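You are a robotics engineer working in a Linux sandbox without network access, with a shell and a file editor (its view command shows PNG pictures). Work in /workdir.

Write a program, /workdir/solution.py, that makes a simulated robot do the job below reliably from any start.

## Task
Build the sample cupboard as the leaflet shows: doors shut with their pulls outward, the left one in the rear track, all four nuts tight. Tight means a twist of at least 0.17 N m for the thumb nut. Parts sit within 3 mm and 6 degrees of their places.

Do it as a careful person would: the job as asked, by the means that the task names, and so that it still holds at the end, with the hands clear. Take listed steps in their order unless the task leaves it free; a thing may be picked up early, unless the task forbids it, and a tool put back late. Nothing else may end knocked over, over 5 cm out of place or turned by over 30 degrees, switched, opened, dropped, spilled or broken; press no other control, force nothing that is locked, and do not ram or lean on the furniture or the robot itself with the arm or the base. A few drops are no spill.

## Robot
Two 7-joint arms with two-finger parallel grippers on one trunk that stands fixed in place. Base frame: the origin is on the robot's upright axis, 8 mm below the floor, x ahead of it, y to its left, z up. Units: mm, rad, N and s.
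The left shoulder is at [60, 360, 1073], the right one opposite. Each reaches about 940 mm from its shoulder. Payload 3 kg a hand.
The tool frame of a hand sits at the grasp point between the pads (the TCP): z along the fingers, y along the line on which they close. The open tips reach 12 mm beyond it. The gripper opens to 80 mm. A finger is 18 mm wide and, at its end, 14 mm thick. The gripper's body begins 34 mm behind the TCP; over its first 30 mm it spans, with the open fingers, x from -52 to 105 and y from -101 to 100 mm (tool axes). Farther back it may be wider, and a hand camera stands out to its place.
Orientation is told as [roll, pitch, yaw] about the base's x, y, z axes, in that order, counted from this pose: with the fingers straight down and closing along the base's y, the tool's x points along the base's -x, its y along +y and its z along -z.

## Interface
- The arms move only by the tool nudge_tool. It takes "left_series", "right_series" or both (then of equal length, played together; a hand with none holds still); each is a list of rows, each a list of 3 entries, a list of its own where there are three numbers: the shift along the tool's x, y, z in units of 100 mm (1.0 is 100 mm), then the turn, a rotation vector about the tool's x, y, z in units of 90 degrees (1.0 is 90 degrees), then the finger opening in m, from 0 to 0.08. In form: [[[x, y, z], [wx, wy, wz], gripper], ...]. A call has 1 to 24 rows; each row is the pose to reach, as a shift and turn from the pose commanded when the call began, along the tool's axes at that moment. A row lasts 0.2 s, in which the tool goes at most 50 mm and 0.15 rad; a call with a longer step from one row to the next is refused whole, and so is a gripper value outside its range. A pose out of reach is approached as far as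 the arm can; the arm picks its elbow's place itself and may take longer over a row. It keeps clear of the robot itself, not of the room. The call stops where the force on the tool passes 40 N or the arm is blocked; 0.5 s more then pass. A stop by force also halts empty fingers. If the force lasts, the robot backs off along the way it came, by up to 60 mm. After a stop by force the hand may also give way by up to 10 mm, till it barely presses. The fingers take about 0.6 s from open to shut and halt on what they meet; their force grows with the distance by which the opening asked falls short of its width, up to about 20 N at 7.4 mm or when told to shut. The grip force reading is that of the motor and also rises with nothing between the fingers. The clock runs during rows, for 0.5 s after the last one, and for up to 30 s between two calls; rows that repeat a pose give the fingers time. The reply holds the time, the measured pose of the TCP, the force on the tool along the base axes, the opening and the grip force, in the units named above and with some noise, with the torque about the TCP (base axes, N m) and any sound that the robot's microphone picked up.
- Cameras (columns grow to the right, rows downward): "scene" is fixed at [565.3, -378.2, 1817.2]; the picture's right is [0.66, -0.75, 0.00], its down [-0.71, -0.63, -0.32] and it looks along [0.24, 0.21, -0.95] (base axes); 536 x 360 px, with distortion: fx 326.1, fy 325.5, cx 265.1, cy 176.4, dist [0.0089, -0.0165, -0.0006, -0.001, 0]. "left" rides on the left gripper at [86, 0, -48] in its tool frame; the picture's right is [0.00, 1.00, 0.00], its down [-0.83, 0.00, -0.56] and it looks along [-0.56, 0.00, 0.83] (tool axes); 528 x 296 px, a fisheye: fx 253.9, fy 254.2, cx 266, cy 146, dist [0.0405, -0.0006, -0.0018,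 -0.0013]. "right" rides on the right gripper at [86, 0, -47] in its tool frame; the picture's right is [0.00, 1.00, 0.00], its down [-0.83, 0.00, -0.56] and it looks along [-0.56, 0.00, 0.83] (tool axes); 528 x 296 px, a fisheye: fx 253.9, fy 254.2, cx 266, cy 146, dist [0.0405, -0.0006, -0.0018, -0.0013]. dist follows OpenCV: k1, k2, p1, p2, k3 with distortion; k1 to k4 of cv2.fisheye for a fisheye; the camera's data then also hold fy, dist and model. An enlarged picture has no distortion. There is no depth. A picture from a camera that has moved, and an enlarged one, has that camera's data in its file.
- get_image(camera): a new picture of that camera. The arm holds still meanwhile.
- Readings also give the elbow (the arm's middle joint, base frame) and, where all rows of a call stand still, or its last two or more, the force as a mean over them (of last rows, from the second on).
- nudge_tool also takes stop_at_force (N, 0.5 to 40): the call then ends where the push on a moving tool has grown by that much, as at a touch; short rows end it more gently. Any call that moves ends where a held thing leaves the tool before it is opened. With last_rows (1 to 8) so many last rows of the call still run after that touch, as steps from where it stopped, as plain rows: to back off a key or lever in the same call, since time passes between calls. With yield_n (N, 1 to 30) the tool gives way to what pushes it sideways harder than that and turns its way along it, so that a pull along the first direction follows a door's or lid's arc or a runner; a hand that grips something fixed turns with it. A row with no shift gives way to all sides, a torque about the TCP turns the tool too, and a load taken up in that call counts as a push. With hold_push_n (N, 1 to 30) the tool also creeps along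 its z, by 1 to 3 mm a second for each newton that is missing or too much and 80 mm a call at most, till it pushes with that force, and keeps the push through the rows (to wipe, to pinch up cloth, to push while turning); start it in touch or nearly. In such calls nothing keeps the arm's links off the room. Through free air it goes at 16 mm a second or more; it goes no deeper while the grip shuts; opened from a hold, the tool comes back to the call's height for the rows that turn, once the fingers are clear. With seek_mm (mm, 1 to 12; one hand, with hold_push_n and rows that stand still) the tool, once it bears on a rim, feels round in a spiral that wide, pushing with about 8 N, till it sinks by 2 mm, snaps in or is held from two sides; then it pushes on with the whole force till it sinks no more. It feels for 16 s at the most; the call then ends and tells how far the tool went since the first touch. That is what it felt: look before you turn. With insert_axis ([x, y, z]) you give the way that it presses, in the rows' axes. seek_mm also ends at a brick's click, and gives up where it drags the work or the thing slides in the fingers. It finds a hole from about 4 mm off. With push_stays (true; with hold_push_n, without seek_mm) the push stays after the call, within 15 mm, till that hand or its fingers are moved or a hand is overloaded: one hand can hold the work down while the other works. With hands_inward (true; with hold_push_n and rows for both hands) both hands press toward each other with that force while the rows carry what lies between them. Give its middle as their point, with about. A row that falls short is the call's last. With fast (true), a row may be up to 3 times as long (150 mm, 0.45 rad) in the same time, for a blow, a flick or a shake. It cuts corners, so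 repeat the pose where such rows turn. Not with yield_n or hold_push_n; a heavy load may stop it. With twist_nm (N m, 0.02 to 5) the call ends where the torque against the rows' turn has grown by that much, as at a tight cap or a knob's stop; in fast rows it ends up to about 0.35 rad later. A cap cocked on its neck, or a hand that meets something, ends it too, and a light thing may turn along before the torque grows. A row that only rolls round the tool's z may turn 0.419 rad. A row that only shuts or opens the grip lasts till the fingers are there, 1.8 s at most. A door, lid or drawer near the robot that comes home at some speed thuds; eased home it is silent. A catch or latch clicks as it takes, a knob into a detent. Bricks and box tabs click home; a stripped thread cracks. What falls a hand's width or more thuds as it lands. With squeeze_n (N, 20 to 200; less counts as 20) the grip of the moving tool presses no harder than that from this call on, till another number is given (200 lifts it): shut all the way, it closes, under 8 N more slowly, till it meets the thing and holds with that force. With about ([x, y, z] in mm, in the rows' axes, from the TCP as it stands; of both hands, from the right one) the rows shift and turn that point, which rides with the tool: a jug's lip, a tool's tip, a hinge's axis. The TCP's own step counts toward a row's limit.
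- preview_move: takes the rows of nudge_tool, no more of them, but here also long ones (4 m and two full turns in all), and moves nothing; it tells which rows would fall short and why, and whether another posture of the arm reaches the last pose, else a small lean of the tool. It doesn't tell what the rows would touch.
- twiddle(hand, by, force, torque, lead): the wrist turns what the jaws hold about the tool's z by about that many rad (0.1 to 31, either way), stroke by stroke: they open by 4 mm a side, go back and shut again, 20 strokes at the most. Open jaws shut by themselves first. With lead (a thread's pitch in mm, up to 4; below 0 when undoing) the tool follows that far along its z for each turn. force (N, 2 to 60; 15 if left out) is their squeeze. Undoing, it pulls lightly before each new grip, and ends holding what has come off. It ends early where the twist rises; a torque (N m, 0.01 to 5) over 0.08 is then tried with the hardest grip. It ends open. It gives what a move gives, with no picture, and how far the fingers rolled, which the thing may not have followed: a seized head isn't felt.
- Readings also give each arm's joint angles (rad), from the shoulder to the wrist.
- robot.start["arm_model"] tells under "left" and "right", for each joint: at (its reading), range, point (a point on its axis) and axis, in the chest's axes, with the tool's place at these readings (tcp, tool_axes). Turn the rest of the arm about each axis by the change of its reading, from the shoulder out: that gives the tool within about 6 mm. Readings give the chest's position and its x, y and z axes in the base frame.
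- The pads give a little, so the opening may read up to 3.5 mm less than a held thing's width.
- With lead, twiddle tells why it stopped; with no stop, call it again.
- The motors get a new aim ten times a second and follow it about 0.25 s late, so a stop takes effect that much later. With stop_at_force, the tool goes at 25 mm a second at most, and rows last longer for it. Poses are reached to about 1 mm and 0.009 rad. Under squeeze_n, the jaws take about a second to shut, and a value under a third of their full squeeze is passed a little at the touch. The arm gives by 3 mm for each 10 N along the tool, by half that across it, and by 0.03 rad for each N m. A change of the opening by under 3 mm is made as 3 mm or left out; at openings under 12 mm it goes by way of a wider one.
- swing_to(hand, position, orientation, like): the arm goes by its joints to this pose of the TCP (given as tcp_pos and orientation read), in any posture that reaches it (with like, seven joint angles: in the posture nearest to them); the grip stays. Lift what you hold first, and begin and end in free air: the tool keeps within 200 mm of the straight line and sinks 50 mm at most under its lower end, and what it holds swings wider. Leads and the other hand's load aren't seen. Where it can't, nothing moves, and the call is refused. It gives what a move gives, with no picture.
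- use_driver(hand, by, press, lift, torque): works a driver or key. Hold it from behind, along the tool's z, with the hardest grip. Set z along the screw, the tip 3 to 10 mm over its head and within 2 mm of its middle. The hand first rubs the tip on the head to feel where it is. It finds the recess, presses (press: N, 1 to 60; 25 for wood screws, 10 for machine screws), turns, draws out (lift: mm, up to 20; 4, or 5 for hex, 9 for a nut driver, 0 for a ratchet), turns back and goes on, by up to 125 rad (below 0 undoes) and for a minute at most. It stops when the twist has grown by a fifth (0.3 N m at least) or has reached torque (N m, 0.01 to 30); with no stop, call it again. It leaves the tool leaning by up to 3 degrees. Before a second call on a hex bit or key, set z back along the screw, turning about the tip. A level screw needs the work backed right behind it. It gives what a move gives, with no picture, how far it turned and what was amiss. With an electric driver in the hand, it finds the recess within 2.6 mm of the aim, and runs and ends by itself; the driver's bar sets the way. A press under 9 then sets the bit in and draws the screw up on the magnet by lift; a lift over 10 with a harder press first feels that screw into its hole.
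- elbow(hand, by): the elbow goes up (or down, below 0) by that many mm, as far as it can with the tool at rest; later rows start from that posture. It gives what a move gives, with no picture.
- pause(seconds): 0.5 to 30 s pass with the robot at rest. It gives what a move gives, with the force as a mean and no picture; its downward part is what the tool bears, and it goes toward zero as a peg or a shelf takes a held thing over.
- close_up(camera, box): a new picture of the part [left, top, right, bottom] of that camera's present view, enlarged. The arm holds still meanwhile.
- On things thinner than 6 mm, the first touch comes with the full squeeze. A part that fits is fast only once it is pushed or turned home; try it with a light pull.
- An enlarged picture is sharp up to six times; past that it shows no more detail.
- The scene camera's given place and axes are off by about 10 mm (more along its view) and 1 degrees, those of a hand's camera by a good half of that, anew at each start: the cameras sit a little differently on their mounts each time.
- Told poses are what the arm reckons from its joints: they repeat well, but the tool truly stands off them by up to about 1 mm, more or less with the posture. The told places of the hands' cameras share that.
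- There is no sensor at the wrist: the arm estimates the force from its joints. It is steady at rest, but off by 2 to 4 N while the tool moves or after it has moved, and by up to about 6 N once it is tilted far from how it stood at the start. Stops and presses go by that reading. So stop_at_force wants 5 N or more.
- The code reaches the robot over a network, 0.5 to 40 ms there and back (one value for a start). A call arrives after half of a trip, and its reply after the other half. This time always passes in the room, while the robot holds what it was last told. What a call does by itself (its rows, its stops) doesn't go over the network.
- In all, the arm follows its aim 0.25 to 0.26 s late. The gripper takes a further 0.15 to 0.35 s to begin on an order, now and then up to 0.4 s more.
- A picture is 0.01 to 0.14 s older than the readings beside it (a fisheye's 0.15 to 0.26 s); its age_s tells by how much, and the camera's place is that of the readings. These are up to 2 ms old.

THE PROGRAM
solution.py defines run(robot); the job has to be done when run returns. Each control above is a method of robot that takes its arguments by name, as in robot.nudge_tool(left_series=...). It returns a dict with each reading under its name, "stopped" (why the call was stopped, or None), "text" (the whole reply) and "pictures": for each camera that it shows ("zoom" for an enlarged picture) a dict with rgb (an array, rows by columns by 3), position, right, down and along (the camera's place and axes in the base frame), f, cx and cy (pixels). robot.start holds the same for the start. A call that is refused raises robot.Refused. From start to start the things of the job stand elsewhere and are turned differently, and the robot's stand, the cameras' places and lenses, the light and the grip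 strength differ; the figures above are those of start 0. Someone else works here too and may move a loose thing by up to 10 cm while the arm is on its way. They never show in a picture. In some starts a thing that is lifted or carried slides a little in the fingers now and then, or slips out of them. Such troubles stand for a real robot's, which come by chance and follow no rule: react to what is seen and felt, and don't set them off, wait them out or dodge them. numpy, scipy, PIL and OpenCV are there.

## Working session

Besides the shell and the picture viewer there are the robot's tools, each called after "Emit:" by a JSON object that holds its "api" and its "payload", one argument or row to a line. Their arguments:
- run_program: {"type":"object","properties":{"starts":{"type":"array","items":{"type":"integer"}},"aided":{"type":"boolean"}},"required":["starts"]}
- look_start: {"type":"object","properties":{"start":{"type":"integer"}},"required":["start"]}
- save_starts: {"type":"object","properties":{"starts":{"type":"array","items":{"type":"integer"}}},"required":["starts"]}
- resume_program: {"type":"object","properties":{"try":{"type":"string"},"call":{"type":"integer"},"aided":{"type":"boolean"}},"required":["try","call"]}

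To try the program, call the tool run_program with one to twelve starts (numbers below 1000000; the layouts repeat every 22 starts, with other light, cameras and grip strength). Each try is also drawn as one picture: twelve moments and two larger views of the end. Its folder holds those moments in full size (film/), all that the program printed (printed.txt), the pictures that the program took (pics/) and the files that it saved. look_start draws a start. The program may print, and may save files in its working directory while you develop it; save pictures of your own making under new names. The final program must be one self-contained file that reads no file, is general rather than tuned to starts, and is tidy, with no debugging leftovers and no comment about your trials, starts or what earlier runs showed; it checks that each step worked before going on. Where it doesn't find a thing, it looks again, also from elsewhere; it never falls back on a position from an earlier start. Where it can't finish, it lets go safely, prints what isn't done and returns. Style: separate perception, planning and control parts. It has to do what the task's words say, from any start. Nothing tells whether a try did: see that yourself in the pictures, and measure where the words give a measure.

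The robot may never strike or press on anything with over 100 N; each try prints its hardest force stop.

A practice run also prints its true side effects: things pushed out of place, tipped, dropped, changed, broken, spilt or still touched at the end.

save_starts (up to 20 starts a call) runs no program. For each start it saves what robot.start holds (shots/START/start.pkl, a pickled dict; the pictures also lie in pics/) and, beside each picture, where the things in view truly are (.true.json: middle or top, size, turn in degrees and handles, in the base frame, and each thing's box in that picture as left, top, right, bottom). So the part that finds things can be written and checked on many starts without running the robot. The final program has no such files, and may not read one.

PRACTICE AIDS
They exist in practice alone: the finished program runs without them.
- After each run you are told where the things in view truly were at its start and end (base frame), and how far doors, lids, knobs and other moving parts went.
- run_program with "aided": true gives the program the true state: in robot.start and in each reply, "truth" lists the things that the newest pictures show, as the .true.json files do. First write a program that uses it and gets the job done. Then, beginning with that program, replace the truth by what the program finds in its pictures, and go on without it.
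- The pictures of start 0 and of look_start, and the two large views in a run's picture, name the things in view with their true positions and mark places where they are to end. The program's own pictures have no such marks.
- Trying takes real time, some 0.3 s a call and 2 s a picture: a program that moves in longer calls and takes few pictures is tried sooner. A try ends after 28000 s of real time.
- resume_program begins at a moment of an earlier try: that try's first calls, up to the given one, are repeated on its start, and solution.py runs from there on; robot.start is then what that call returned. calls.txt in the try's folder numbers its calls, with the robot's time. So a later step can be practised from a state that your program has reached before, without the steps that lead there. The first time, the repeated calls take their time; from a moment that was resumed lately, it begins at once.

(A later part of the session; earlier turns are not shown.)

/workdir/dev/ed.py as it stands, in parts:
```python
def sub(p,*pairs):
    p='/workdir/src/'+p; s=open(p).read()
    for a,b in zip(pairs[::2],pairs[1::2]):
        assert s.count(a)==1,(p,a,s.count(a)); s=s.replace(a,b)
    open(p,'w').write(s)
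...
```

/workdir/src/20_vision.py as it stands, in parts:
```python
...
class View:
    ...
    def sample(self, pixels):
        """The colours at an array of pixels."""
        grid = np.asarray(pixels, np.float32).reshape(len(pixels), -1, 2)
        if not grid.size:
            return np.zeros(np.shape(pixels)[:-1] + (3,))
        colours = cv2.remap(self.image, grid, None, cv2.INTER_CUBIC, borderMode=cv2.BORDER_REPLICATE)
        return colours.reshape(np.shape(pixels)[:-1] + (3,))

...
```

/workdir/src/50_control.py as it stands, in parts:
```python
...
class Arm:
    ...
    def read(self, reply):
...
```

```bash
cd /workdir && cat src/50_control.py src/52_mover.py src/54_survey.py
```

```text
# ======================================================================
# Control
# ======================================================================

ROW_LENGTH, ROW_ANGLE, ROWS_A_CALL = 45.0, 0.142, 20
WIDE_OPEN = 80.0
SURROUNDINGS = 55.0 * np.vstack([np.eye(3), -np.eye(3)])    # a view shows at least so much round its target


class Camera:
    """A hand's fisheye camera."""

    def __init__(self, picture, tool):
        self.mount = inverse(tool) @ camera_pose(picture)
        self.offset = Offset(np.eye(4))
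        self.focal = picture["f"]
        self.centre = np.array([picture["cx"], picture["cy"]])
        self.distortion = np.r_[np.array(picture["dist"])[3::-1], 1.0]
        self.size = np.array(np.shape(picture["rgb"])[1::-1])

    def pose(self, tool):
        return tool @ self.mount @ self.offset.pose

    def pixels(self, tool, points):
        local = apply(inverse(self.pose(tool)), points)
        angle = np.minimum(1.4, np.arctan2(np.linalg.norm(local[:, :2], axis=1), local[:, 2]))
        radius = self.focal * angle * np.polyval(self.distortion, angle ** 2)
        return self.centre + radius[:, None] * unit(local[:, :2])

    def would_see(self, tool, points, bodies):
        """Which points would be in the picture, with none of the bodies before them."""
        pixels = self.pixels(tool, points)
        seen = ((pixels > 4) & (pixels < self.size - 4)).all(1)
        return unhidden(points, seen, self.pose(tool)[:3, 3], [*hand_bodies(tool, WIDE_OPEN)[:2], *bodies], -0.3)


class Link:
    """The robot's two arms; every reply updates the readings of both."""

    def __init__(self, robot):
        self.robot = robot
        self.arms = [Arm(self, side, robot.start) for side in SIDES]

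    def other(self, arm):
        return without(self.arms, arm)[0]

    def call(self, control, **arguments):
        try:
            reply = getattr(self.robot, control)(**arguments)
        except self.robot.Refused as refusal:
            raise Trouble(f"the robot refused {control}: {refusal}") from refusal
        for arm in self.arms:
            arm.read(reply)
        return reply


class Arm:
    """One arm: its readings, the pose last commanded, its camera and what it holds."""

    def __init__(self, link, side, start):
        self.link, self.side = link, side
        self.sign = 1 if side == "left" else -1
        self.part = self.hold = self.origin = None
        self.read(start)
        self.aim, self.opening = self.tool, min(self.gap, WIDE_OPEN)
        self.at_rest = True
        model = start["arm_model"][side]
        chest = pose(start["chest position"], Rotation.from_matrix(np.transpose(start["chest axes"])).as_rotvec())
        self.chain = Chain(model, chest, self.tool)
        self.shoulder = self.chain.points[0]
        self.wall = at(y=abs(self.shoulder[1]) + ELBOW_SIZE + 20)      # supposed to be close by till it is seen
        self.roll_range = np.sort(np.sign(np.dot(model["axis"][-1], model["tool_axes"][2])) * np.array(model["range"][-1]))
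        self.camera = Camera(start["pictures"][side], self.tool)
        self.homes = [self.before_shoulder(250, inward, 110) for inward in (80, -30, -150)]

    def wall_gap(self, point):
        return (self.wall[:3, 3] - point) @ self.wall[:3, 1]

    def before_shoulder(self, ahead, inward, up):
        """The pose with the fingers down at this offset from the shoulder."""
        return pose(self.shoulder + (ahead, -self.sign * inward, up)) @ FINGERS_DOWN

    def read(self, reply):
        if f"{self.side}_tcp_pos" in reply:
            turn = Rotation.from_euler("xyz", reply[f"{self.side}_orientation"]).as_rotvec()
            self.stands_at(pose(reply[f"{self.side}_tcp_pos"], turn) @ FINGERS_DOWN)
            self.force = np.array(reply[f"{self.side}_contact_force"])
            self.moment = np.array(reply[f"{self.side}_moment"])
            self.joints = np.array(reply[f"{self.side}_joint angles"])
            self.gap = max(0.0, reply[f"{self.side}_finger_gap"])

    def stands_at(self, tool):
        self.tool = tool
        if self.part:
            self.part.pose = tool @ self.hold

    @property
    def load(self):
        """What the hand holds, in the tool's frame."""
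        return Body(self.part.shape, self.hold) if self.part else None

    def bodies(self, tool=None):
        """The arm and its load, as they stand or as they would with the tool elsewhere."""
        tool = self.tool if tool is None else tool
        return Posture(self, tool).bodies(self.gap) + ([Body(self.part.shape, tool @ self.hold)] if self.part else [])

    def _series(self, frames):
        steps = [step_between(self.aim, frame) for frame in frames]
        return {f"{self.side}_series": [[(step[:3] / 100).tolist(), (step[3:] / (np.pi / 2)).tolist(), self.opening / 1000]
                                        for step in steps]}

    def _drive(self, control, goal, **arguments):
        """Makes a call that moves the tool; tells whether it got to the goal."""
        reply = self.link.call(control, **arguments)
        arrived = not reply["stopped"] and not any("out of reach" in key for key in reply)
        self.aim, self.at_rest = goal if arrived else self.tool, False
        if self.part and self.gap < HANDLING[self.part.shape].thickness / 2:
            part, self.part = self.part, None
            dbg("SLIP", ps(part.pose), ps(self.origin), reply["stopped"])  #DBG
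            part.pose = self.origin
            raise Slipped(f"the {part.shape.name} slipped out of the fingers")
        return arrived

    def follow(self, frames, **limits):
        """Leads the tool through the poses, one a row; tells whether it got to the end."""
        batches = [frames[first:first + ROWS_A_CALL] for first in range(0, len(frames), ROWS_A_CALL)]
        return all(self._drive("nudge_tool", batch[-1], **self._series(batch), **limits) for batch in batches)

    def move(self, goal, row=ROW_LENGTH, **limits):
        return self.follow(between(self.aim, goal, row, ROW_ANGLE), **limits)

    def travel(self, frames):
        """Follows a route of close poses, fast but gently at both ends; tells whether the arm could reach them all."""
        rows = [self.aim]
        for k, (frame, following) in enumerate(zip(frames, frames[1:])):
            length, angle = distance(rows[-1], following)
            if length > ROW_LENGTH or angle > ROW_ANGLE or k in (0, len(frames) - 2):
                rows.append(frame)
        rows = rows[1:] + frames[-1:]
        while rows:
            batch = rows[:self.set_elbow(rows[:ROWS_A_CALL])]
            if not batch or any("fall short" in key for key in self.link.call("preview_move", **self._series(batch))):
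                dbg("SHORT", self.side, len(batch), len(rows))  #DBG
                return False
            if not self.follow(batch):
                raise Trouble(f"the {self.side} arm was stopped on its way")
            rows = rows[len(batch):]
        self.set_elbow([self.aim])
        return True

    def set_elbow(self, rows):
        """Swivels the elbow, if that helps it to keep to its plan along the rows; tells how many it can then do."""
        swivel, count = plan_swivel(self, rows)
        turn = Rotation.from_matrix((self.aim @ FINGERS_DOWN)[:3, :3]).as_euler("xyz")
        swivel and dbg("  swivel", self.side, len(swivel), count, len(rows))  #DBG
        for joints in swivel:
            if not self._drive("swing_to", self.aim, hand=self.side, position=self.aim[:3, 3].tolist(),
                               orientation=turn.tolist(), like=joints.tolist()):
                raise Trouble(f"the {self.side} elbow was stopped")
        return count

    def wind_back(self, stroke):
        """Centres the hand and turns it to the first pose of a stroke; tells how far it can turn from there."""
        angle = Posture(self, self.aim).roll - Posture(self, stroke[0]).roll
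        if not self.travel([stroke[0] @ at(yaw=yaw) for yaw in np.linspace(angle, 0, int(abs(angle) / 0.07) + 2)]):
            raise Trouble(f"the {self.side} hand can't turn back")
        return STROKE_STEP * (self.set_elbow(stroke) - 1)

    def twiddle(self, angle, pitch, torque):
        """Screws down what is between the open fingers; tells why it stopped, if it did."""
        reply = self.link.call("twiddle", hand=self.side, by=angle, lead=pitch, torque=torque)
        dbg("  twiddle", round(angle, 1), (self.tool - self.aim)[:3, 3], self.gap, reply["stopped"], extra(reply))  #DBG
        self.aim, self.at_rest = self.tool, False
        return reply["stopped"] or ""

    def set_fingers(self, opening):
        """Opens or shuts the fingers and waits till they have stopped."""
        self.opening = opening
        self.follow([self.aim] * 3)
        for _ in range(4):
            before = self.gap
            if abs(self.gap - opening) < 3:
                return
            self.follow([self.aim])
            if abs(self.gap - before) < 0.5:
                return

    def rest(self):
        if not self.at_rest:
            self.link.call("pause", seconds=0.7)
            for arm in self.link.arms:
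                arm.at_rest = True

    def _close_up(self, box):
        for arm in self.link.arms:
            arm.rest()
        picture = self.link.call("close_up", camera=self.side, box=np.ravel(box).tolist())["pictures"]["zoom"]
        self.stands_at(camera_pose(picture) @ inverse(self.camera.mount))
        return picture

    def exact_tool(self):
        """The tool's pose as told with a picture, which is steadier than the readings."""
        self._close_up([self.camera.centre - 20, self.camera.centre + 20])
        return self.tool

    def look(self, *targets, offset=None):
        """An enlarged view of each set of points that lies before the camera."""
        views = []
        for points in targets:
            pixels = self.camera.pixels(self.tool, np.vstack([points, np.mean(points, axis=0) + SURROUNDINGS]))
            box = np.clip([pixels.min(0) - 4, pixels.max(0) + 4], 0, self.camera.size)
            if (box[1] - box[0]).min() >= 8:
                picture = self._close_up(box)
                arms = hand_bodies(self.tool, self.gap)[:2] + self.link.other(self).bodies()[:6]
                views.append(View(picture, offset or self.camera.offset, arms))
        return views


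class Mover:
    """Takes the arms about the scene on free ways."""

    def __init__(self, link, scene):
        self.link, self.scene = link, scene

    def space(self, arm, others_tools=(None,), arm_gap=ARM_GAP):
        """Where the arm can go while the other one stands as it does, or at any of these poses."""
        other = self.link.other(arm)
        return Space(arm, without(self.scene.obstacles, arm.part, other.part), arm.opening or arm.gap, arm.load,
                     [body for tool in others_tools for body in other.bodies(tool)], arm_gap)

    def alone(self, arm):
        return self.space(arm, ()).admitting(arm.aim)

    def try_to_go(self, arm, goal):
        """Goes there if there is a free way, and tells whether there was."""
        route = self.space(arm).admitting(arm.aim).route(arm.aim, goal)
        return route is not None and arm.travel(route)

    def go(self, arm, *goals):
        """Goes to the first of the goals that it has a way to; the other arm makes way if need be."""
        other = self.link.other(arm)
        for home in [None, *other.homes]:
            if (home is None or self.try_to_go(other, home)) and any(self.try_to_go(arm, goal) for goal in goals):
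                return
        raise Trouble(f"the {arm.side} arm has no free way")

    def park(self, arm):
        self.go(arm, *arm.homes)

    def make_way(self, arm, tools):
        """Takes the other arm back, as far as it takes to be well clear of this one at all these poses."""
        other, bodies = self.link.other(arm), [body for tool in tools for body in arm.bodies(tool)]
        self.go(other, *sorted(other.homes, key=lambda home: -clearance(bodies, other.bodies(home), 3 * ARM_GAP)))

    def go_over(self, arm, tool, least, then=()):
        """Goes to at least so high over a pose, with the other arm clear of it and of the poses after."""
        above = self.alone(arm).clear_above(tool, least)
        if above is None:
            raise Trouble(f"the {arm.side} hand has no room to come down")
        self.make_way(arm, [tool, above, *then])
        self.go(arm, above)

    def rise(self, arm, least=0.0):
        """Goes straight up till the arm can travel."""
        above = self.alone(arm).clear_above(arm.aim, least)
        if above is None or not arm.move(above, 15):
            raise Trouble(f"the {arm.side} hand can't rise")


# ======================================================================
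# Looking round
# ======================================================================

USUAL_TABLE = 745.0
OVERLOOKS = ((340, 120, 130), (440, 160, 110), (280, 80, 170))      # ahead of, inside and above the shoulder
# Where the base is seen from to calibrate a camera: bearing, distance, height and the hand's turn.
CALIBRATION_STANDS = ((0.0, 200, 330, (0, 0, 0)), (0.3, 130, 270, (0, 0, 0.5)), (0.0, 230, 260, (0, -0.45, 0)),
                      (-0.5, 150, 280, (0, 0, -0.4)), (-0.7, 110, 330, (0.4, 0, 0)), (-1.5, 120, 300, (0, 0, 0)),
                      (-0.3, 260, 300, (0, -0.2, 0.4)), (0.3, 280, 340, (0, -0.2, -0.3)))


def overlook(arm, table):
    """Views of the table before a hand, tile by tile, and a last one of what stands behind."""
    x, y = arm.tool[:2, 3]
    tiles = [(around(x + ahead, 340), around(y + arm.sign * aside, 330), (table, table + 60))
             for ahead in (100, 420) for aside in (-220, 80, 380)]
    return arm.look(*[list(itertools.product(*tile)) for tile in [*tiles, ((600, 1200), span(800), (table, table + 150))]])


def first_look(link):
    """Looks over the table, from elsewhere too, till the base is seen: the scene and each hand's views."""
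    for spot in OVERLOOKS:
        for arm in sorted(link.arms, key=lambda arm: arm.sign * arm.tool[1, 3]):
            goal = arm.before_shoulder(*spot)
            above = raised(arm.aim, max(0.0, goal[2, 3] - arm.aim[2, 3] - 80))
            arm.travel(between(arm.aim, above, 22, 0.07) + between(above, goal, 22, 0.07))
        looks = [overlook(arm, USUAL_TABLE) for arm in link.arms]
        for views in looks:
            base = find_base(views[:-1], USUAL_TABLE)
            if base:
                return Scene(base), looks
    raise Trouble("the cupboard's base is nowhere to be seen")


class Scout:
    """Takes the cameras where they are needed and keeps the scene up to date."""

    def __init__(self, mover):
        self.mover, self.link, self.scene = mover, mover.link, mover.scene

    def calibrate(self, arm):
        """Finds how the hand's camera sits on its mount, from views of the base and of the fingers."""
        base, offset = self.scene.base, arm.camera.offset
        self.mover.park(self.link.other(arm))
        ahead = np.arctan2(*(base.middle - arm.shoulder)[1::-1])
        views = []
        for bearing, reach, height, turn in CALIBRATION_STANDS:
            tool = (at(*base.pose[:3, 3], yaw=ahead + arm.sign * bearing)
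                    @ pose((-reach, 0, height), np.array(turn) * (arm.sign, 1, arm.sign)) @ FINGERS_DOWN)
            if len(views) < 6 and self.mover.try_to_go(arm, tool):
                views += arm.look(base.corners)
        finger_view, = arm.look(apply(arm.tool, list(itertools.product((-9, 12), span(arm.gap + 52), (-8, 22)))))
        finger_view.arms = []
        marks = Body(finger_marks(round(arm.gap)), arm.tool)
        for _ in range(3):
            score = reconcile([(base, views), (marks, [finger_view])],
                              {base: (8, 8, 8, 0.002, 0.002, 0.05), offset: (8, 8, 8, 0.015, 0.015, 0.015)})
            dbg("calibrated", arm.side, len(views), round(score, 2), ps(base.pose), step_between(at(), offset.pose) * K6)  #DBG
            if score > SEEN:
                base.pose = upright(base.pose)
                return base.pose[2, 3]
        raise Trouble(f"the {arm.side} camera could not be calibrated")

    def survey(self, looks):
        """Calibrates the cameras and finds the kit, beginning with the views that showed the base."""
        self.scene.table = np.mean([self.calibrate(arm) for arm in self.link.arms])
        for spot in [*OVERLOOKS[1:], OVERLOOKS[0], None]:
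            if take_stock(self.scene, [view for views in looks for view in views[:-1]], [views[-1] for views in looks]):
                for arm in self.link.arms:
                    arm.wall = self.scene.corner
                return
            looks = spot and self.look_round(spot)
        raise Trouble("not all parts of the kit are to be seen")

    def look_round(self, spot):
        looks = []
        for arm in self.link.arms:
            self.mover.park(arm)
        for arm in self.link.arms:
            self.mover.try_to_go(arm, arm.before_shoulder(*spot))
            looks.append(overlook(arm, self.scene.table))
        return looks

    def visit(self, space, probes, count, stands=STANDS):
        """Takes a hand to so many stations that show the probes from different sides; yields at each."""
        arm, been = space.arm, []
        stations = plan_stations(space, probes, self.scene.things + self.link.other(arm).bodies()[:6], stands)
        while stations and len(been) < count:
            station = max(stations, key=lambda s: s.worth_beside(been or stations) if count > 1 else s.worth)
            stations.remove(station)
            arm.opening = WIDE_OPEN
            if self.mover.try_to_go(arm, station.tool):
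                dbg("  station", arm.side, round(np.degrees(station.bearing)), round(1e3 * station.worth, 1), len(stations))  #DBG
                been.append(station)
                yield

    def check_facing(self, arm, top):
        """Looks under the top's long edges, from low down, to see on which side its rails are."""
        self.mover.park(self.link.other(arm))
        underneath = apply(top.pose, list(itertools.product((-123, 123), (-58, -60, -62, 62, 60, 58), [-9.5])))
        evidence = 0.0
        for _ in self.visit(self.mover.space(arm), [underneath[:6], underneath[6:]], 3, STANDS[:0:-1]):
            views = arm.look(top.corners)
            self.measure(top, views)
            evidence += facing_evidence(top, views, self.scene.things)
            dbg("  facing", round(evidence, 1), apply(inverse(top.pose), arm.camera.pose(arm.tool)[:3, 3]))  #DBG
            keep("facing", views=views, part=top, scene=self.scene)  #DBG
            if abs(evidence) > 4:
                break
        if evidence < 0:
            top.pose = top.pose @ HALF_TURN

    def measure(self, part, views):
        """Measures a resting part where it was last seen."""
        fit = locate(part, views, (3, 3, 0.7, 0.04 if part.shape in PANELS else 0.006, 0.006, 0.03), self.scene.things)
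        dbg("  measured", part.shape.name, round(fit.score, 2), step_between(part.pose, fit.pose) * K6)  #DBG
        keep("measure", views=views, part=part, scene=self.scene)  #DBG
        if fit.score < SEEN:
            raise Missing(part)
        self.scene.note(part, fit.pose)

    def check_places(self, arm, parts):
        """Looks whether some parts still lie where they did."""
        self.mover.park(self.link.other(arm))
        for _ in self.visit(self.mover.space(arm), [probes_on(*parts)], 1, STANDS[::-1]):
            for part in parts:
                if arm.camera.would_see(arm.tool, part.corners + UP, without(self.scene.things, part)).all():
                    self.measure(part, arm.look(part.corners))

    def searching_looks(self, part):
        """Views of the table round a part's last place, then of all of it."""
        region = np.array([(*(part.middle[:2] + shift), self.scene.table + 20)
                           for shift in itertools.product(range(-150, 151, 50), repeat=2)])
        for arm in sorted(self.link.arms, key=lambda arm: np.linalg.norm(arm.shoulder - part.middle)):
            self.mover.park(self.link.other(arm))
            for _ in self.visit(self.mover.space(arm), [region], 2):
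                yield arm.look(np.vstack([region, region + part.shape.height * UP]))
        for spot in OVERLOOKS:
            yield [view for views in self.look_round(spot) for view in views[:-1]]

    def search(self, part):
        if not any(find_again(self.scene, part, views) for views in self.searching_looks(part)):
            raise Trouble(f"the {part.shape.name} is nowhere to be seen")

    def sight(self, worker, seat, tools):
        """The other hand measures the held part against the cupboard, clear of the worker at these poses."""
        watcher, part, scene = self.link.other(worker), worker.part, self.scene
        rods = apply(scene.base.pose, [(x + 4 * s, y + 4 * s, ROD_TIP - down)
                                       for x, y in ROD_PLACES for s in SIGNS for down in (0, 8, 16)])
        apart = np.linalg.norm((rods - part.middle)[:, :2], axis=1)
        rods = rods[apart < apart.min() + 40]
        space = self.mover.space(watcher, [None, *tools], ARM_GAP + 15)
        views, offsets = [], []
        for _ in self.visit(space, [probes_on(part), probes_on(scene.base), rods], 2):
            offsets.append(Offset(watcher.camera.offset.pose))
            views += watcher.look(scene.base.corners, np.vstack([part.corners, part.corners - 50 * UP]),
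                                  offset=offsets[-1])
        len(offsets) < 2 and dbg("SHORT", "stations")  #DBG
        tool = worker.exact_tool()
        keep("sight", views=views, part=part, scene=scene, tool=tool, seat=seat, offsets=offsets)  #DBG
        measure_held(scene, part, tool, [scene.fitted[post] for post in seat.posts], views, offsets)
        dbg("  held", step_between(worker.hold, inverse(tool) @ part.pose) * K6)  #DBG
        worker.hold = inverse(tool) @ part.pose
        dbg("  facing", part.shape in TELLTALES and round(facing_evidence(part, views, scene.things)))  #DBG
        if part.shape in TELLTALES and facing_evidence(part, views, scene.things) < -5:
            worker.hold, worker.origin = worker.hold @ HALF_TURN, worker.origin @ HALF_TURN
            raise Trouble(f"the {part.shape.name} is the wrong way round")

    def inspecting_looks(self, worker, part):
        """Views of a fitted part from where the hands are, then from two better places."""
        yield [view for arm in self.link.arms for view in arm.look(part.corners)]
        self.mover.park(self.link.other(worker))
        visits = self.visit(self.mover.space(worker), [probes_on(part), probes_on(self.scene.base)], 2)
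        yield [view for _ in visits for view in worker.look(part.corners, self.scene.base.corners)]

    def inspect(self, worker, part, play=0.0):
        """Where a fitted part is seen, if at all; it gets a second look if it doesn't seem to be in its place."""
        for views in self.inspecting_looks(worker, part):
            keep("inspect", views=views, part=part, scene=self.scene)  #DBG
            found = measure_fitted(self.scene, part, views)
            if is_in_place(part, found, play):
                break
        return found
```

```bash
cd /workdir && cat src/56_fitter.py src/60_job.py; cat dev/hooks.py; cat build.py
```

```text
# ======================================================================
# Handling the parts
# ======================================================================

TOUCH = 6.0             # the push that counts as a touch
DRAG = 12.0             # the push that a part may need to slide
SEARCH_RADII = (0.8, 1.4, 2.0)      # how far round its aim a part feels for its seat, attempt by attempt
TIGHT = 0.3             # the twist given to the nuts
PITCH = 1.0
NUT_GRIP = 16.0         # the TCP's height over the top at which the pads hold a nut all the way down
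STROKE = 3.3            # how far the hand turns one way while it screws
SPELL = 7.8             # how far a nut is turned before the hand is centred anew


class Fitter:
    """Takes parts up, sets them down and puts them into their seats."""

    def __init__(self, scout):
        self.scout, self.mover, self.link, self.scene = scout, scout.mover, scout.link, scout.scene

    def grasp(self, transfer):
        arm, part, handling = transfer.arm, transfer.part, HANDLING[transfer.part.shape]
        dbg("take", part.shape.name, arm.side, round(transfer.cost, 2), ps(transfer.pick @ FINGERS_DOWN))  #DBG
        arm.opening = handling.opening
        self.mover.go_over(arm, part.pose @ transfer.pick, LOOKOUT, [raised(transfer.goal @ transfer.grasp, 150)])
        self.scout.measure(part, arm.look(part.corners))
        pick = part.pose @ transfer.pick
        if not (arm.move(raised(pick, 45), 15) and arm.move(pick, 5, stop_at_force=DRAG)):
            raise Trouble(f"the fingers met something over the {part.shape.name}")
        arm.set_fingers(0)
        dbg("  gripped", arm.gap, arm.force)  #DBG
        if not -4 < arm.gap - handling.thickness < 5:
            raise Missing(part, "isn't between the fingers")
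        arm.part, arm.hold, arm.origin = part, inverse(transfer.grasp), part.pose

    def straighten(self, arm, lean):
        """Takes the lean out of a hand that holds a far panel, which draws the rack a little nearer."""
        angle = np.clip(lean, *span(2 * RACK_PLAY / WRIST_TO_TCP))
        if abs(angle) > 0.01:
            goal = arm.aim @ at(z=-WRIST_TO_TCP) @ pose(turn=(angle, 0, 0)) @ at(z=WRIST_TO_TCP)
            goal = raised(goal, (arm.aim - goal)[2, 3])
            self.scene.note(arm.part, placed(arm.part.pose, (goal @ arm.hold)[:3, 3]))
            arm.origin = arm.part.pose
            arm.move(goal, 4, stop_at_force=2 * DRAG)

    def take(self, transfer):
        arm, lift = transfer.arm, HANDLING[transfer.part.shape].lift
        self.grasp(transfer)
        if transfer.part.shape is not SHELF:
            self.straighten(arm, step_between(transfer.pick, transfer.grasp)[3])
        if not arm.move(raised(arm.aim, lift), 5, stop_at_force=2 * DRAG):
            raise Trouble(f"the {arm.part.shape.name} doesn't come free")
        dbg("  lifted", arm.gap, arm.force)  #DBG
        self.mover.rise(arm)

    def let_go(self, arm, part, place):
        """Leaves the part at that pose."""
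        arm.part, part.pose = None, place
        arm.set_fingers(HANDLING[part.shape].thickness + 14)
        self.mover.rise(arm, 30)

    def set_down(self, arm, place):
        """Sets the held part on the table, or back into its slot or on its peg."""
        socket = HANDLING[arm.part.shape].socket
        self.mover.go_over(arm, place @ inverse(arm.hold), socket + SAG)
        if socket:
            self.enter(arm, place, socket, SEARCH_RADII[1])
        self.sink(arm, place, pushes=[DRAG])
        self.let_go(arm, arm.part, place)

    def free(self, arm):
        """Gets a hand empty and clear of all things, from wherever it is."""
        if not arm.part:
            arm.set_fingers(arm.opening or min(WIDE_OPEN, arm.gap + 14))
        self.mover.rise(arm)
        if arm.part:
            self.set_down(arm, arm.origin)

    def draw_base(self, transfer):
        arm, base = transfer.arm, transfer.part
        self.grasp(transfer)
        arm.follow(between(arm.aim, raised(transfer.goal @ transfer.grasp, 1), 5, 0.02), stop_at_force=2 * DRAG)
        self.let_go(arm, base, at(*base.pose[:2, 3], self.scene.table, yaw_of(base.pose)))

    def present(self, transfer, seat):
        """Brings the held part over its seat and measures it there; gives the pose in which it goes down."""
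        def nearest():
            place = self.scene.place_of(seat) @ at(seat.slide)
            if not seat.shape.symmetry:
                return place @ at(yaw=yaw_of(inverse(place) @ arm.part.pose))
            return min((place @ at(yaw=yaw) for yaw in even_turns(seat.shape.symmetry)),
                       key=lambda turned: distance(turned, arm.part.pose)[1])

        arm = transfer.arm
        self.mover.go(arm, *[raised(transfer.goal, seat.hover + extra) @ inverse(arm.hold) for extra in (4, 16)])
        self.scout.sight(arm, seat, [raised(nearest(), height) @ inverse(arm.hold) for height in (0, seat.hover / 2)])
        return nearest()

    def align(self, arm, goal):
        """Brings the held part's foot to a pose, as near as the arm's steps allow; tells whether the way was free."""
        if not arm.move(goal @ inverse(arm.hold), 5, stop_at_force=DRAG):
            return False
        for _ in range(3):
            lag = (arm.exact_tool() - arm.aim)[:2, 3]
            miss = (goal - arm.part.pose)[:2, 3]
            dbg("  align", miss, lag)  #DBG
            if np.linalg.norm(miss) < 0.55:
                break
            arm.move(at(*(miss + lag.clip(-0.2, 0.2))) @ arm.aim)
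        return True

    def enter(self, arm, place, mouth, radius):
        """Feels the part's foot into a close fit that begins mouth mm over its place; tells whether it went in."""
        angles = np.pi / 4 * np.array([0, 4, 2, 6, 1, 5, 3, 7])
        for shift in [(0, 0), *radius * np.c_[np.sin(angles), np.cos(angles)]]:
            if not self.align(arm, raised(place @ at(*shift), mouth + 3)):
                return False
            start = arm.aim
            arm.move(raised(start, -9), 1.0, stop_at_force=TOUCH)
            dbg("  enter", np.round(shift, 1), round((arm.part.pose - place)[2, 3] - mouth, 1), arm.force)  #DBG
            if (arm.part.pose - place)[2, 3] < mouth - 2.5:
                return True
            arm.move(start, 3)
        return False

    def sink(self, arm, place, drop=0.0, pushes=(DRAG, 2 * DRAG)):
        """Lowers the part till it stands, or is drop mm over its place; tells whether it got there."""
        def height():
            return (arm.part.pose - place)[2, 3] - drop

        for push in pushes:
            arm.move(raised(arm.aim, (0 if drop else 2.5) - height()), 4, stop_at_force=push)
            if not drop:
                arm.move(raised(arm.aim, -4.5), 1.0, stop_at_force=push / 2)
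            dbg("  sunk", round(height(), 1), arm.force, arm.moment)  #DBG
            if height() < 2:
                return True
        return False

    def lower(self, arm, seat, place, radius):
        """Takes the held part down into its seat; tells whether it got there."""
        part = arm.part
        if part.shape is POST and not self.enter(arm, place, ROD_TIP - FLOOR, 2 * radius):
            return False
        arm.move(placed(place, np.r_[place[:2, 3], part.pose[2, 3]]) @ inverse(arm.hold), 5)
        if not (self.enter(arm, place, seat.depth, radius) and self.sink(arm, place, seat.drop)):
            return False
        if seat.slide:
            arm.move(raised(arm.aim, 2.5))
            arm.move(at(*(place @ at(-seat.slide) - part.pose)[:2, 3]) @ arm.aim, 1.0, stop_at_force=TOUCH)
        return True

    def insert(self, transfer, seat):
        """Takes a part to its seat. One that slips out on its way down may well have fallen into place."""
        arm, part = transfer.arm, transfer.part
        self.take(transfer)
        for radius in SEARCH_RADII:
            place = self.present(transfer, seat)
            with suppress(Slipped):
                if not self.lower(arm, seat, place, radius):
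                    dbg("TROUBLE lower")  #DBG
                    self.mover.rise(arm)
                    continue
            self.scene.fit(seat, part)
            self.let_go(arm, part, place @ at(-seat.slide))
            return
        raise Trouble(f"the {seat.name} doesn't go in")

    def tighten(self, arm, nut):
        """Screws a nut down its rod till it has taken the full twist twice in a row."""
        arm.opening = HANDLING[NUT].opening
        space, grips = self.mover.space(arm, ()), [nut.pose @ at(0, 0, NUT_GRIP, yaw) @ FINGERS_DOWN for yaw in even_turns(12)]
        grip = min(grips, key=lambda frame: space.strain(frame, 1.0) + distance(frame, arm.aim)[1])
        self.mover.go_over(arm, grip, 30, grips)
        if not arm.move(grip, 5, stop_at_force=DRAG):
            raise Trouble("the fingers met something over a nut")
        stroke = self.mover.space(arm).admitting(grip).stroke(grip, STROKE)
        turned, stops = 0.0, 0
        while stops < 2:
            angle = arm.wind_back(stroke)
            angle = SPELL if angle > STROKE - 0.1 else angle
            turned += angle
            if angle < 0.5 or turned > 2 * THREAD / PITCH * 2 * np.pi:
                raise Trouble("a nut doesn't get tight")
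            stop = arm.twiddle(angle, PITCH, TIGHT)
            if "nothing" in stop:
                raise Trouble("a nut isn't between the fingers")
            stops = stops + 1 if "torque" in stop else 0
        self.mover.rise(arm, 30)


# ======================================================================
# The job
# ======================================================================

ATTEMPTS = 5


class Job:
    """Builds the cupboard in the leaflet's order."""

    def __init__(self, link, scene):
        self.scene, self.arms = scene, link.arms
        self.mover = Mover(link, scene)
        self.scout = Scout(self.mover)
        self.fitter = Fitter(self.scout)
        self.workplace = None   # where the base stood when room was made round it
        self.worker = None      # the arm that has fitted the last part
        self.done = []          # the seats that are filled and checked

    def put_aside(self, part, seats, workplace):
        """Moves a part to where it is out of the way and can be taken in its turn; tells whether there was room."""
        transfer = part.shape in (NUT, SHELF) and plan_parking(self.arms, part, seats, workplace, self.scene)
        if transfer:
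            dbg("aside", ps(part.pose), ps(transfer.goal))  #DBG
            self.fitter.take(transfer)
            self.fitter.set_down(transfer.arm, transfer.goal)
        return bool(transfer)

    def make_room(self):
        """Draws the bare base to where both arms reach it, and moves the parts that it would shut in."""
        scene, movable = self.scene, self.scene.spare(NUT)
        workplace = plan_workplace(self.arms, scene, movable)
        while nut := next((nut for nut in movable if is_in_the_way(nut, scene.base, workplace)
                           or not can_wait(self.arms, nut, NUT_SEATS, workplace, scene)), None):
            movable.remove(nut)
            if not self.put_aside(nut, NUT_SEATS, workplace):
                workplace = plan_workplace(self.arms, scene, movable)
        dbg("workplace", ps(scene.base.pose), ps(workplace))  #DBG
        transfer = plan_dragging(self.arms, scene, workplace)
        if transfer and distance(scene.base.pose, workplace)[0] > 10:
            self.scout.check_places(transfer.arm, scene.spare(NUT))
            self.fitter.draw_base(transfer)
        shelf, = scene.spare(SHELF)
        if not can_wait(self.arms, shelf, [SHELF_SEAT], scene.base.pose, scene):
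            self.put_aside(shelf, [SHELF_SEAT], scene.base.pose)
        self.workplace = scene.base.pose

    def plan(self, seats, parts):
        """The seat that is hardest to fill, and the transfer to it; if need be, a part is set nearer first."""
        scene = self.scene
        for part in [None, *parts]:
            if part is None or self.put_aside(part, seats, scene.base.pose):
                plans = plan_fittings(self.arms, seats, parts, scene.base.pose, scene.obstacles)
                if any(plans.values()):
                    return max((plan for plan in plans.items() if plan[1]), key=lambda plan: plan[1].cost)
        raise Trouble(f"no arm can bring the {seats[0].name} to its place")

    def fill(self, seats):
        """Puts a part into one of the seats; one that is astray in the cupboard goes first."""
        parts = self.scene.spare(seats[0].shape)
        seat, transfer = self.plan(seats, list(filter(self.scene.is_over_base, parts)) or parts)
        dbg("==", seat.name)  #DBG
        if seat.shape is TOP and not self.scene.is_over_base(transfer.part):
            self.scout.check_facing(transfer.arm, transfer.part)
            seat, transfer = self.plan(seats, parts)
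        self.worker = transfer.arm
        self.fitter.insert(transfer, seat)

    def finish(self, seat):
        """Checks the part that was put into a seat, and tightens it if it is a nut."""
        arm, part = self.worker, self.scene.fitted[seat]
        play = THREAD + 1 if part.shape is NUT else 0.0
        found = self.scout.inspect(arm, part, play)
        if found is None:
            self.scene.unfit(seat, arm.origin)
            raise Missing(part, "isn't in the cupboard")
        if not is_in_place(part, found, play):
            self.scene.unfit(seat, found)
            raise Trouble(f"the {seat.name} doesn't sit right")
        if part.shape is NUT:
            self.fitter.tighten(arm, part)
            if not is_in_place(part, self.scout.inspect(arm, part)):
                raise Trouble(f"the {seat.name} isn't down on the top")
        self.done.append(seat)

    def advance(self, seats):
        """Gets one more of a step's seats done, going on from where an earlier attempt ended."""
        scene = self.scene
        if not scene.fitted and (self.workplace is None or distance(self.workplace, scene.base.pose)[0] > 20):
            self.make_room()
        if len(scene.fitted) == len(self.done):
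            self.fill(seats)
        self.finish(*without(scene.fitted, *self.done))

    def persist(self, seats):
        """Advances; after trouble it gets the hands clear, looks for what is missing and tries again."""
        trouble = None
        for _ in range(ATTEMPTS):
            try:
                for arm in self.arms if trouble else ():
                    self.fitter.free(arm)
                if isinstance(trouble, Missing):
                    self.scout.search(trouble.part)
                return self.advance(seats)
            except Trouble as latest:
                dbg("TROUBLE", latest, where(latest))  #DBG
                trouble = latest
        raise trouble

    def build(self):
        for step in STEPS:
            while seats := without(step, *self.done):
                keep("job", job=self)  #DBG
                self.persist(seats)

    def withdraw(self):
        """Puts back what is held and takes the arms away."""
        for action, arm in itertools.product((self.fitter.free, self.mover.park), self.arms):
            with suppress(Trouble):
                action(arm)


def run(robot):
    link, job = Link(robot), None
    try:
        scene, looks = first_look(link)
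        job = Job(link, scene)
        job.scout.survey(looks)
        job.build()
        print("The cupboard is built.")
    except Trouble as trouble:
        left = [seat.name for step in STEPS for seat in step if not job or seat not in job.done]
        print(f"Stopped, as {trouble}. Not done: {', '.join(left)}.")
    if job:
        job.withdraw()
# dev only
import sys, os, time, pickle, traceback
sys.path.insert(0, '/workdir/dev'); sys.path.insert(0, '/workdir')
from log import Logged, load
from mont import mont
cv2.setNumThreads(1)
np.set_printoptions(precision=2, suppress=True, linewidth=200)
K6 = np.array([1, 1, 1, 1e3, 1e3, 1e3])
DEV = dict(robot=None, log=None, shots=0)
def ps(T): return '(%.1f %.1f %.1f|%.3f %.3f y%.2f)' % (*T[:3, 3], *(T[:2, 2]), np.degrees(yaw_of(T)))
def dbg(*a):
    r = DEV['robot']
    if r is None:
        if DEV.get('loud'): print(*a)
        return
    print('[%d %.0fs c%.0f]' % (r.n, r.clock, time.process_time()), *a, file=DEV['log'], flush=True)
def registry():
    g = globals(); reg = {}
    for k, v in list(g.items()):
        if isinstance(v, Shape) and k.isupper(): reg['shape:' + v.name] = v
    for step in STEPS:
        for seat in step: reg['seat:' + seat.name] = seat
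    return reg
def _view_state(v):
    d = {k: x for k, x in v.__dict__.items() if k not in ('edges', 'edge_distances', 'image')}
    return d
def _view_set(v, d):
    v.__dict__.update(d); v.image = cv2.GaussianBlur(np.float32(cv2.imread(d['file'])[:, :, ::-1]), (0, 0), 0.6)
_view_init = View.__init__
def _view_new(v, picture, *a, **k):
    _view_init(v, picture, *a, **k); v.file = picture.get('file')
View.__init__, View.__getstate__, View.__setstate__ = _view_new, _view_state, _view_set
def save(name, obj):
    ids = {id(v): k for k, v in registry().items()}; g = globals()
    class P(pickle.Pickler):
        def persistent_id(s, o):
            if isinstance(o, Logged): return 'robot'
            if isinstance(o, type) and g.get(o.__name__) is o and o.__module__ == Shape.__module__: return 'class:' + o.__name__
            return ids.get(id(o))
    with open(name, 'wb') as f: P(f).dump(obj)
def restore(name):
    reg = registry(); g = globals()
    class U(pickle.Unpickler):
        def persistent_load(s, k): return DEV['robot'] if k == 'robot' else g[k[6:]] if k.startswith('class:') else reg[k]
    with open(name, 'rb') as f: return U(f).load()
def keep(tag, **things):
    if DEV['robot'] is not None: save('%s_%04d.pkl' % (tag, DEV['robot'].n), things)
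def draw(view, bodies, others=(), k=1):
    im = cv2.resize(np.clip(view.image, 0, 255).astype(np.uint8)[:, :, ::-1], None, fx=k, fy=k, interpolation=cv2.INTER_CUBIC).copy()
    for b in bodies:
        o = Outline(b, view, [c for c in [*bodies, *others] if c is not b])
        if not len(o): continue
        o.find_edges(4); s = o.matches(np.zeros(len(o)), 0.9)[1]
        for p, q in zip(o.pixels, s):
            x, y = np.round((p + .5) * k - .5).astype(int); im[y:y + 2, x:x + 2] = (0, 255, 0) if q > 0.4 else (0, 0, 255)
    return im
NAMES = {'cupboard base': BASE, 'corner post': POST, 'back panel': BACK, 'side panel': SIDE, 'sliding door': DOOR, 'divider panel': DIVIDER, 'lipped shelf': SHELF, 'cupboard top': TOP, 'thumb nut': NUT}
def check(bodies, truth):
    return [int(min([np.linalg.norm(b.middle - t['centre']) for b in bodies if b.shape is NAMES[t['name']]], default=999) + .5) for t in truth if t['name'] in NAMES]
_run = run
def run(robot):
    DEV['robot'] = Logged(robot); DEV['log'] = open('dbg.txt', 'w')
    try:
        if RESUME: DEV['robot'].n = int(RESUME[-8:-4]); resume(restore(RESUME))
        else: _run(DEV['robot'])
    except Exception:
        dbg(traceback.format_exc()); print(traceback.format_exc()[-100:])
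    dbg('end')
def extra(r): return {k: v for k, v in r.items() if k not in ('text', 'pictures', 'truth', 'stopped', 'clock') and not k.startswith(('left_', 'right_', 'chest'))}
def resume(D):
    job = D['job']
    for arm in job.arms: arm.read(DEV['robot'].start)
    mend(job)
    if os.path.exists('/workdir/dev/special.py'): exec(open('/workdir/dev/special.py').read(), globals()); return special(job)
    job.build(); job.withdraw()
def blockers(arm, tool, gap, obstacles, margin, load=None):
    P = Posture(arm, tool)
    if P.spare < 0: return ['posture %.0f b%.2f r%.2f' % (P.stretch, P.bend, P.spare_roll)]
    return ['%s/%s %.0f' % (b.shape.name, o.shape.name, c) for b in P.bodies(gap) + ([Body(load.shape, tool @ load.pose)] if load else []) for o in obstacles for c in [clearance([b], [o])] if c < margin]
def why(arms, part, place, obstacles, square=False, n=6):
    others = without(obstacles, part); out = []; o = HANDLING[part.shape].opening
    for T in Site(arms, part.shape, others).all_transfers(square):
        for yaw in even_turns(part.shape.symmetry or 2):
            a, b = blockers(T.arm, part.pose @ T.grasp, o, others, 2), blockers(T.arm, place @ at(yaw=yaw) @ T.grasp, o, others, 1)
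            out.append((-min([9] + [-50 if x.startswith('posture') else float(x.split()[-1]) for x in a + b]), '%s %.2f %s pick %s put %s' % (T.arm.side, T.cost, ps(T.grasp @ FINGERS_DOWN), a[:3], b[:3])))
    print(len(out), 'options'); [print('  ', o[1]) for o in sorted(out)[:n]]
def where(e): return '>'.join(f.name for f in traceback.extract_tb(e.__traceback__)[1:])
def mend(job):
    if not hasattr(job, 'done'):
        job.done = list(job.scene.fitted); job.workplace = job.worker = None
    for a in job.arms:
        if not hasattr(a, 'chain'):
            class R: start = pickle.load(open('/workdir/shots/0/start.pkl', 'rb'))
            b = Link(R).arms[SIDES.index(a.side)]; a.chain, a.roll_range, a.homes, a.wall = b.chain, b.roll_range, b.homes, job.scene.corner
            if not hasattr(a, 'joints'):
                a.joints = b.joints
                for f in between(b.tool, a.aim, 20, 0.07): a.joints = a.chain.reach(a.joints, f)[0]
"""python3 build.py [final | resume PKL]"""
import sys,glob,os
text=''.join(open(f).read() for f in sorted(glob.glob('/workdir/src/*.py')))
if sys.argv[1:2]==['final']:
    text=''.join(l for l in text.splitlines(True) if not l.rstrip().endswith('#DBG'))
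else:
    text+='\n\nRESUME=%r\n'%(os.path.abspath(sys.argv[2]) if sys.argv[1:2]==['resume'] else None)+open('/workdir/dev/hooks.py').read()
compile(text,'solution.py','exec'); open('/workdir/solution.py','w').write(text); print(len(text.splitlines()),'lines')
```

```bash
cd /workdir && cat dev/ed.py dev/surveys.sh dev/resurvey.py && python3 - <<'E'
exec(open('/workdir/dev/ed.py').read())
sub('20_vision.py','''        grid = np.asarray(pixels, np.float32).reshape(len(pixels), -1, 2)
        if not grid.size:
            return np.zeros(np.shape(pixels)[:-1] + (3,))
''','''        if not len(pixels):
            return np.zeros(np.shape(pixels)[:-1] + (3,))
        grid = np.asarray(pixels, np.float32).reshape(len(pixels), -1, 2)
''')
E
python3 build.py; nproc; time bash dev/surveys.sh '011_*' '016_*' '018_*'
```

```text
def sub(p,*pairs):
    p='/workdir/src/'+p; s=open(p).read()
    for a,b in zip(pairs[::2],pairs[1::2]):
        assert s.count(a)==1,(p,a,s.count(a)); s=s.replace(a,b)
    open(p,'w').write(s)
def cut(p,start,new,end=None):
    p='/workdir/src/'+p; s=open(p).read(); i=s.index(start); j=s.index(end,i+1) if end else len(s)
    open(p,'w').write(s[:i]+new+s[j:])
cd /workdir; rm -f /tmp/nut?_*; R=$(cd runs; ls -d $@)
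python3 dev/resurvey.py $(echo "$R" | awk 'NR%2') > /tmp/o1 2>&1 & python3 dev/resurvey.py $(echo "$R" | awk 'NR%2==0') > /tmp/o2 2>&1; wait; sort /tmp/o1 /tmp/o2
exec(open('/workdir/dev/vis.py').read())
def survey_views(run):
    d='/workdir/runs/'+run; job=restore(sorted(glob.glob(d+'/start_*.pkl')+glob.glob(d+'/job_*.pkl'),key=lambda f:f[-8:])[0])['job']; mend(job); L=load(d)
    looks={}
    for n,kw,r in L[1:]:
        if not isinstance(r,dict): continue
        for a in job.arms: a.read(r)
        if n=='close_up':
            a=job.arms[SIDES.index(kw['camera'])]; p=dict(r['pictures']['zoom']); p['file']=d+'/v/'+p['file'].split('/')[-1]; p['rgb']=cv2.imread(p['file'])[:,:,::-1]
            looks.setdefault(a.side,[]).append(View(p,a.camera.offset,hand_bodies(a.tool,a.gap)[:2]+job.arms[0].link.other(a).bodies()[:6]))
        elif len(looks)==2 and n!='pause': break
    return job,list(looks.values()),L[0][2].get('truth')
def true_body(t): sh=NAMES[t['name']]; return Body(sh,at(*t['centre'],yaw=np.radians(t['yaw']))@at(*-sh.middle))
if len(sys.argv)>1:
    for run in sys.argv[1:]:
        job,looks,truth=survey_views(run); tiles=[v for vs in looks for v in vs[:-1]]; C={}
        def dbg(*a): C.setdefault(a[1],[]).append((np.array(a[2][1:].split()[:2],float),a[3]))
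        sc=Scene(job.scene.base); sc.table=job.scene.table; ok=take_stock(sc,tiles,[v[-1] for v in looks]); out=[]
        for k,c in C.items():
            i=int(np.argmax([s for _,s in c]))
            if k=='thumb nut': out.append('nuts %s'%[int(100*s) for _,s in c[3:5]]); continue
            near=[np.linalg.norm(p-c[i][0])<12 for p,_ in c]
            out.append('%s#%d %d/%d'%(k[:2],near.index(True),100*c[i][1],100*max([s for (p,s),n in zip(c,near) if not n],default=0)))
        for j,(p,score) in enumerate(C['thumb nut'][3:5]):
            b=Body(NUT,at(*p,sc.table)); v=best_views(b,tiles)[0]; x,y=np.int32(v.project(b.middle)[0])
            im=cv2.resize(cv2.getRectSubPix(np.uint8(v.image.clip(0,255))[:,:,::-1],(70,70),(int(x),int(y))),(120,120)); cv2.putText(im,'%s %d'%(run[-3:],100*score),(2,12),0,0.45,(0,0,255)); cv2.imwrite('/tmp/nut%d_%s.png'%(j,run[-3:]),im)
        print(run[-3:],ok,truth and max(check([sc.base]+sc.loose,truth)),*out,len(sc.fixtures),'corner %.0f %.0f %.1f'%(*sc.corner[:2,3],np.degrees(yaw_of(sc.corner))),flush=True)
2601 lines
2
115 True 2 ra#0 81/53 st#0 84/44 sh#0 89/22 to#0 82/40 nuts [80, 25] 4 corner 540 462 -13.1
118 False 999 ra#0 87/53 st#0 84/59 sh#1 36/31 to#0 93/41 nuts [79, 43] 3 corner 493 674 3.0
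122 True 3 ra#0 76/44 st#0 74/42 sh#0 74/27 to#0 77/39 nuts [67, 40] 4 corner 675 528 -13.5
128 True 3 ra#0 84/56 st#0 75/46 sh#0 71/45 to#0 93/43 nuts [65, 43] 4 corner 495 651 3.4
132 True 2 ra#0 87/0 st#0 89/50 sh#0 81/33 to#0 86/49 nuts [77, 36] 4 corner 561 550 -1.4
133 True 2 ra#0 86/51 st#0 88/52 sh#0 81/42 to#0 88/45 nuts [86, 30] 4 corner 563 587 -4.8
134 True 4 ra#0 85/0 st#0 86/60 sh#0 83/54 to#0 86/46 nuts [85, 25] 4 corner 553 618 -1.8
135 True 3 ra#0 89/0 st#0 83/56 sh#0 80/43 to#0 78/46 nuts [85, 43] 4 corner 360 805 13.3
136 True 2 ra#0 87/50 st#0 81/61 sh#0 79/46 to#0 82/46 nuts [76, 40] 4 corner 542 607 -10.8
137 True 3 ra#0 74/52 st#0 87/52 sh#0 89/25 to#0 80/38 nuts [64, 33] 4 corner 535 462 -12.8
138 False 999 ra#0 72/54 st#0 64/37 sh#2 30/30 to#0 81/41 nuts [75, 47] 3 corner 322 717 8.0
139 True 2 ra#0 77/40 st#0 81/56 sh#0 82/31 to#0 84/39 nuts [77, 45] 4 corner 289 648 13.1
140 False 999 ra#0 85/51 st#0 73/46 sh#4 37/35 to#0 95/48 nuts [61, 51] 3 corner 492 680 3.0
141 True 4 ra#0 84/0 st#0 87/56 sh#0 77/32 to#0 81/45 nuts [79, 32] 4 corner 608 563 -4.1
142 True 4 ra#0 82/50 st#0 77/44 sh#0 72/45 to#0 82/44 nuts [78, 41] 4 corner 352 706 10.3
143 True 2 ra#0 81/61 st#0 82/49 sh#0 88/32 to#0 80/42 nuts [77, 56] 4 corner 323 800 14.7
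144 True 2 ra#0 87/45 st#0 88/46 sh#0 88/22 to#0 85/50 nuts [84, 31] 4 corner 672 528 -13.5
145 True 373 ra#0 90/53 st#0 89/49 sh#4 50/28 to#0 83/48 nuts [86, 36] 3 corner 391 532 2.1
146 True 2 ra#0 92/0 st#0 89/50 sh#0 75/25 to#0 85/46 nuts [82, 34] 4 corner 235 583 9.6
147 True 439 ra#0 90/62 st#0 87/50 sh#2 52/32 to#0 81/41 nuts [83, 50] 3 corner 500 507 -6.4
148 True 4 ra#0 83/41 st#0 93/33 sh#0 90/28 to#0 86/42 nuts [78, 24] 4 corner 626 424 -13.3
149 True 2 ra#0 88/0 st#0 75/49 sh#0 64/31 to#0 83/45 nuts [73, 40] 4 corner 201 643 14.0
150 True 3 ra#0 87/53 st#0 77/51 sh#0 68/38 to#0 89/41 nuts [61, 45] 4 corner 498 654 3.4
151 True 2 ra#0 82/56 st#0 84/49 sh#0 76/32 to#0 83/43 nuts [81, 30] 4 corner 405 605 2.5
152 True 2 ra#0 87/48 st#0 87/56 sh#0 84/38 to#0 92/42 nuts [87, 43] 4 corner 502 701 -0.7
153 True 3 ra#0 87/49 st#0 77/44 sh#0 73/38 to#0 76/40 nuts [77, 39] 4 corner 398 673 3.9
real	1m33.949s
user	3m4.495s
sys	0m0.514s
```

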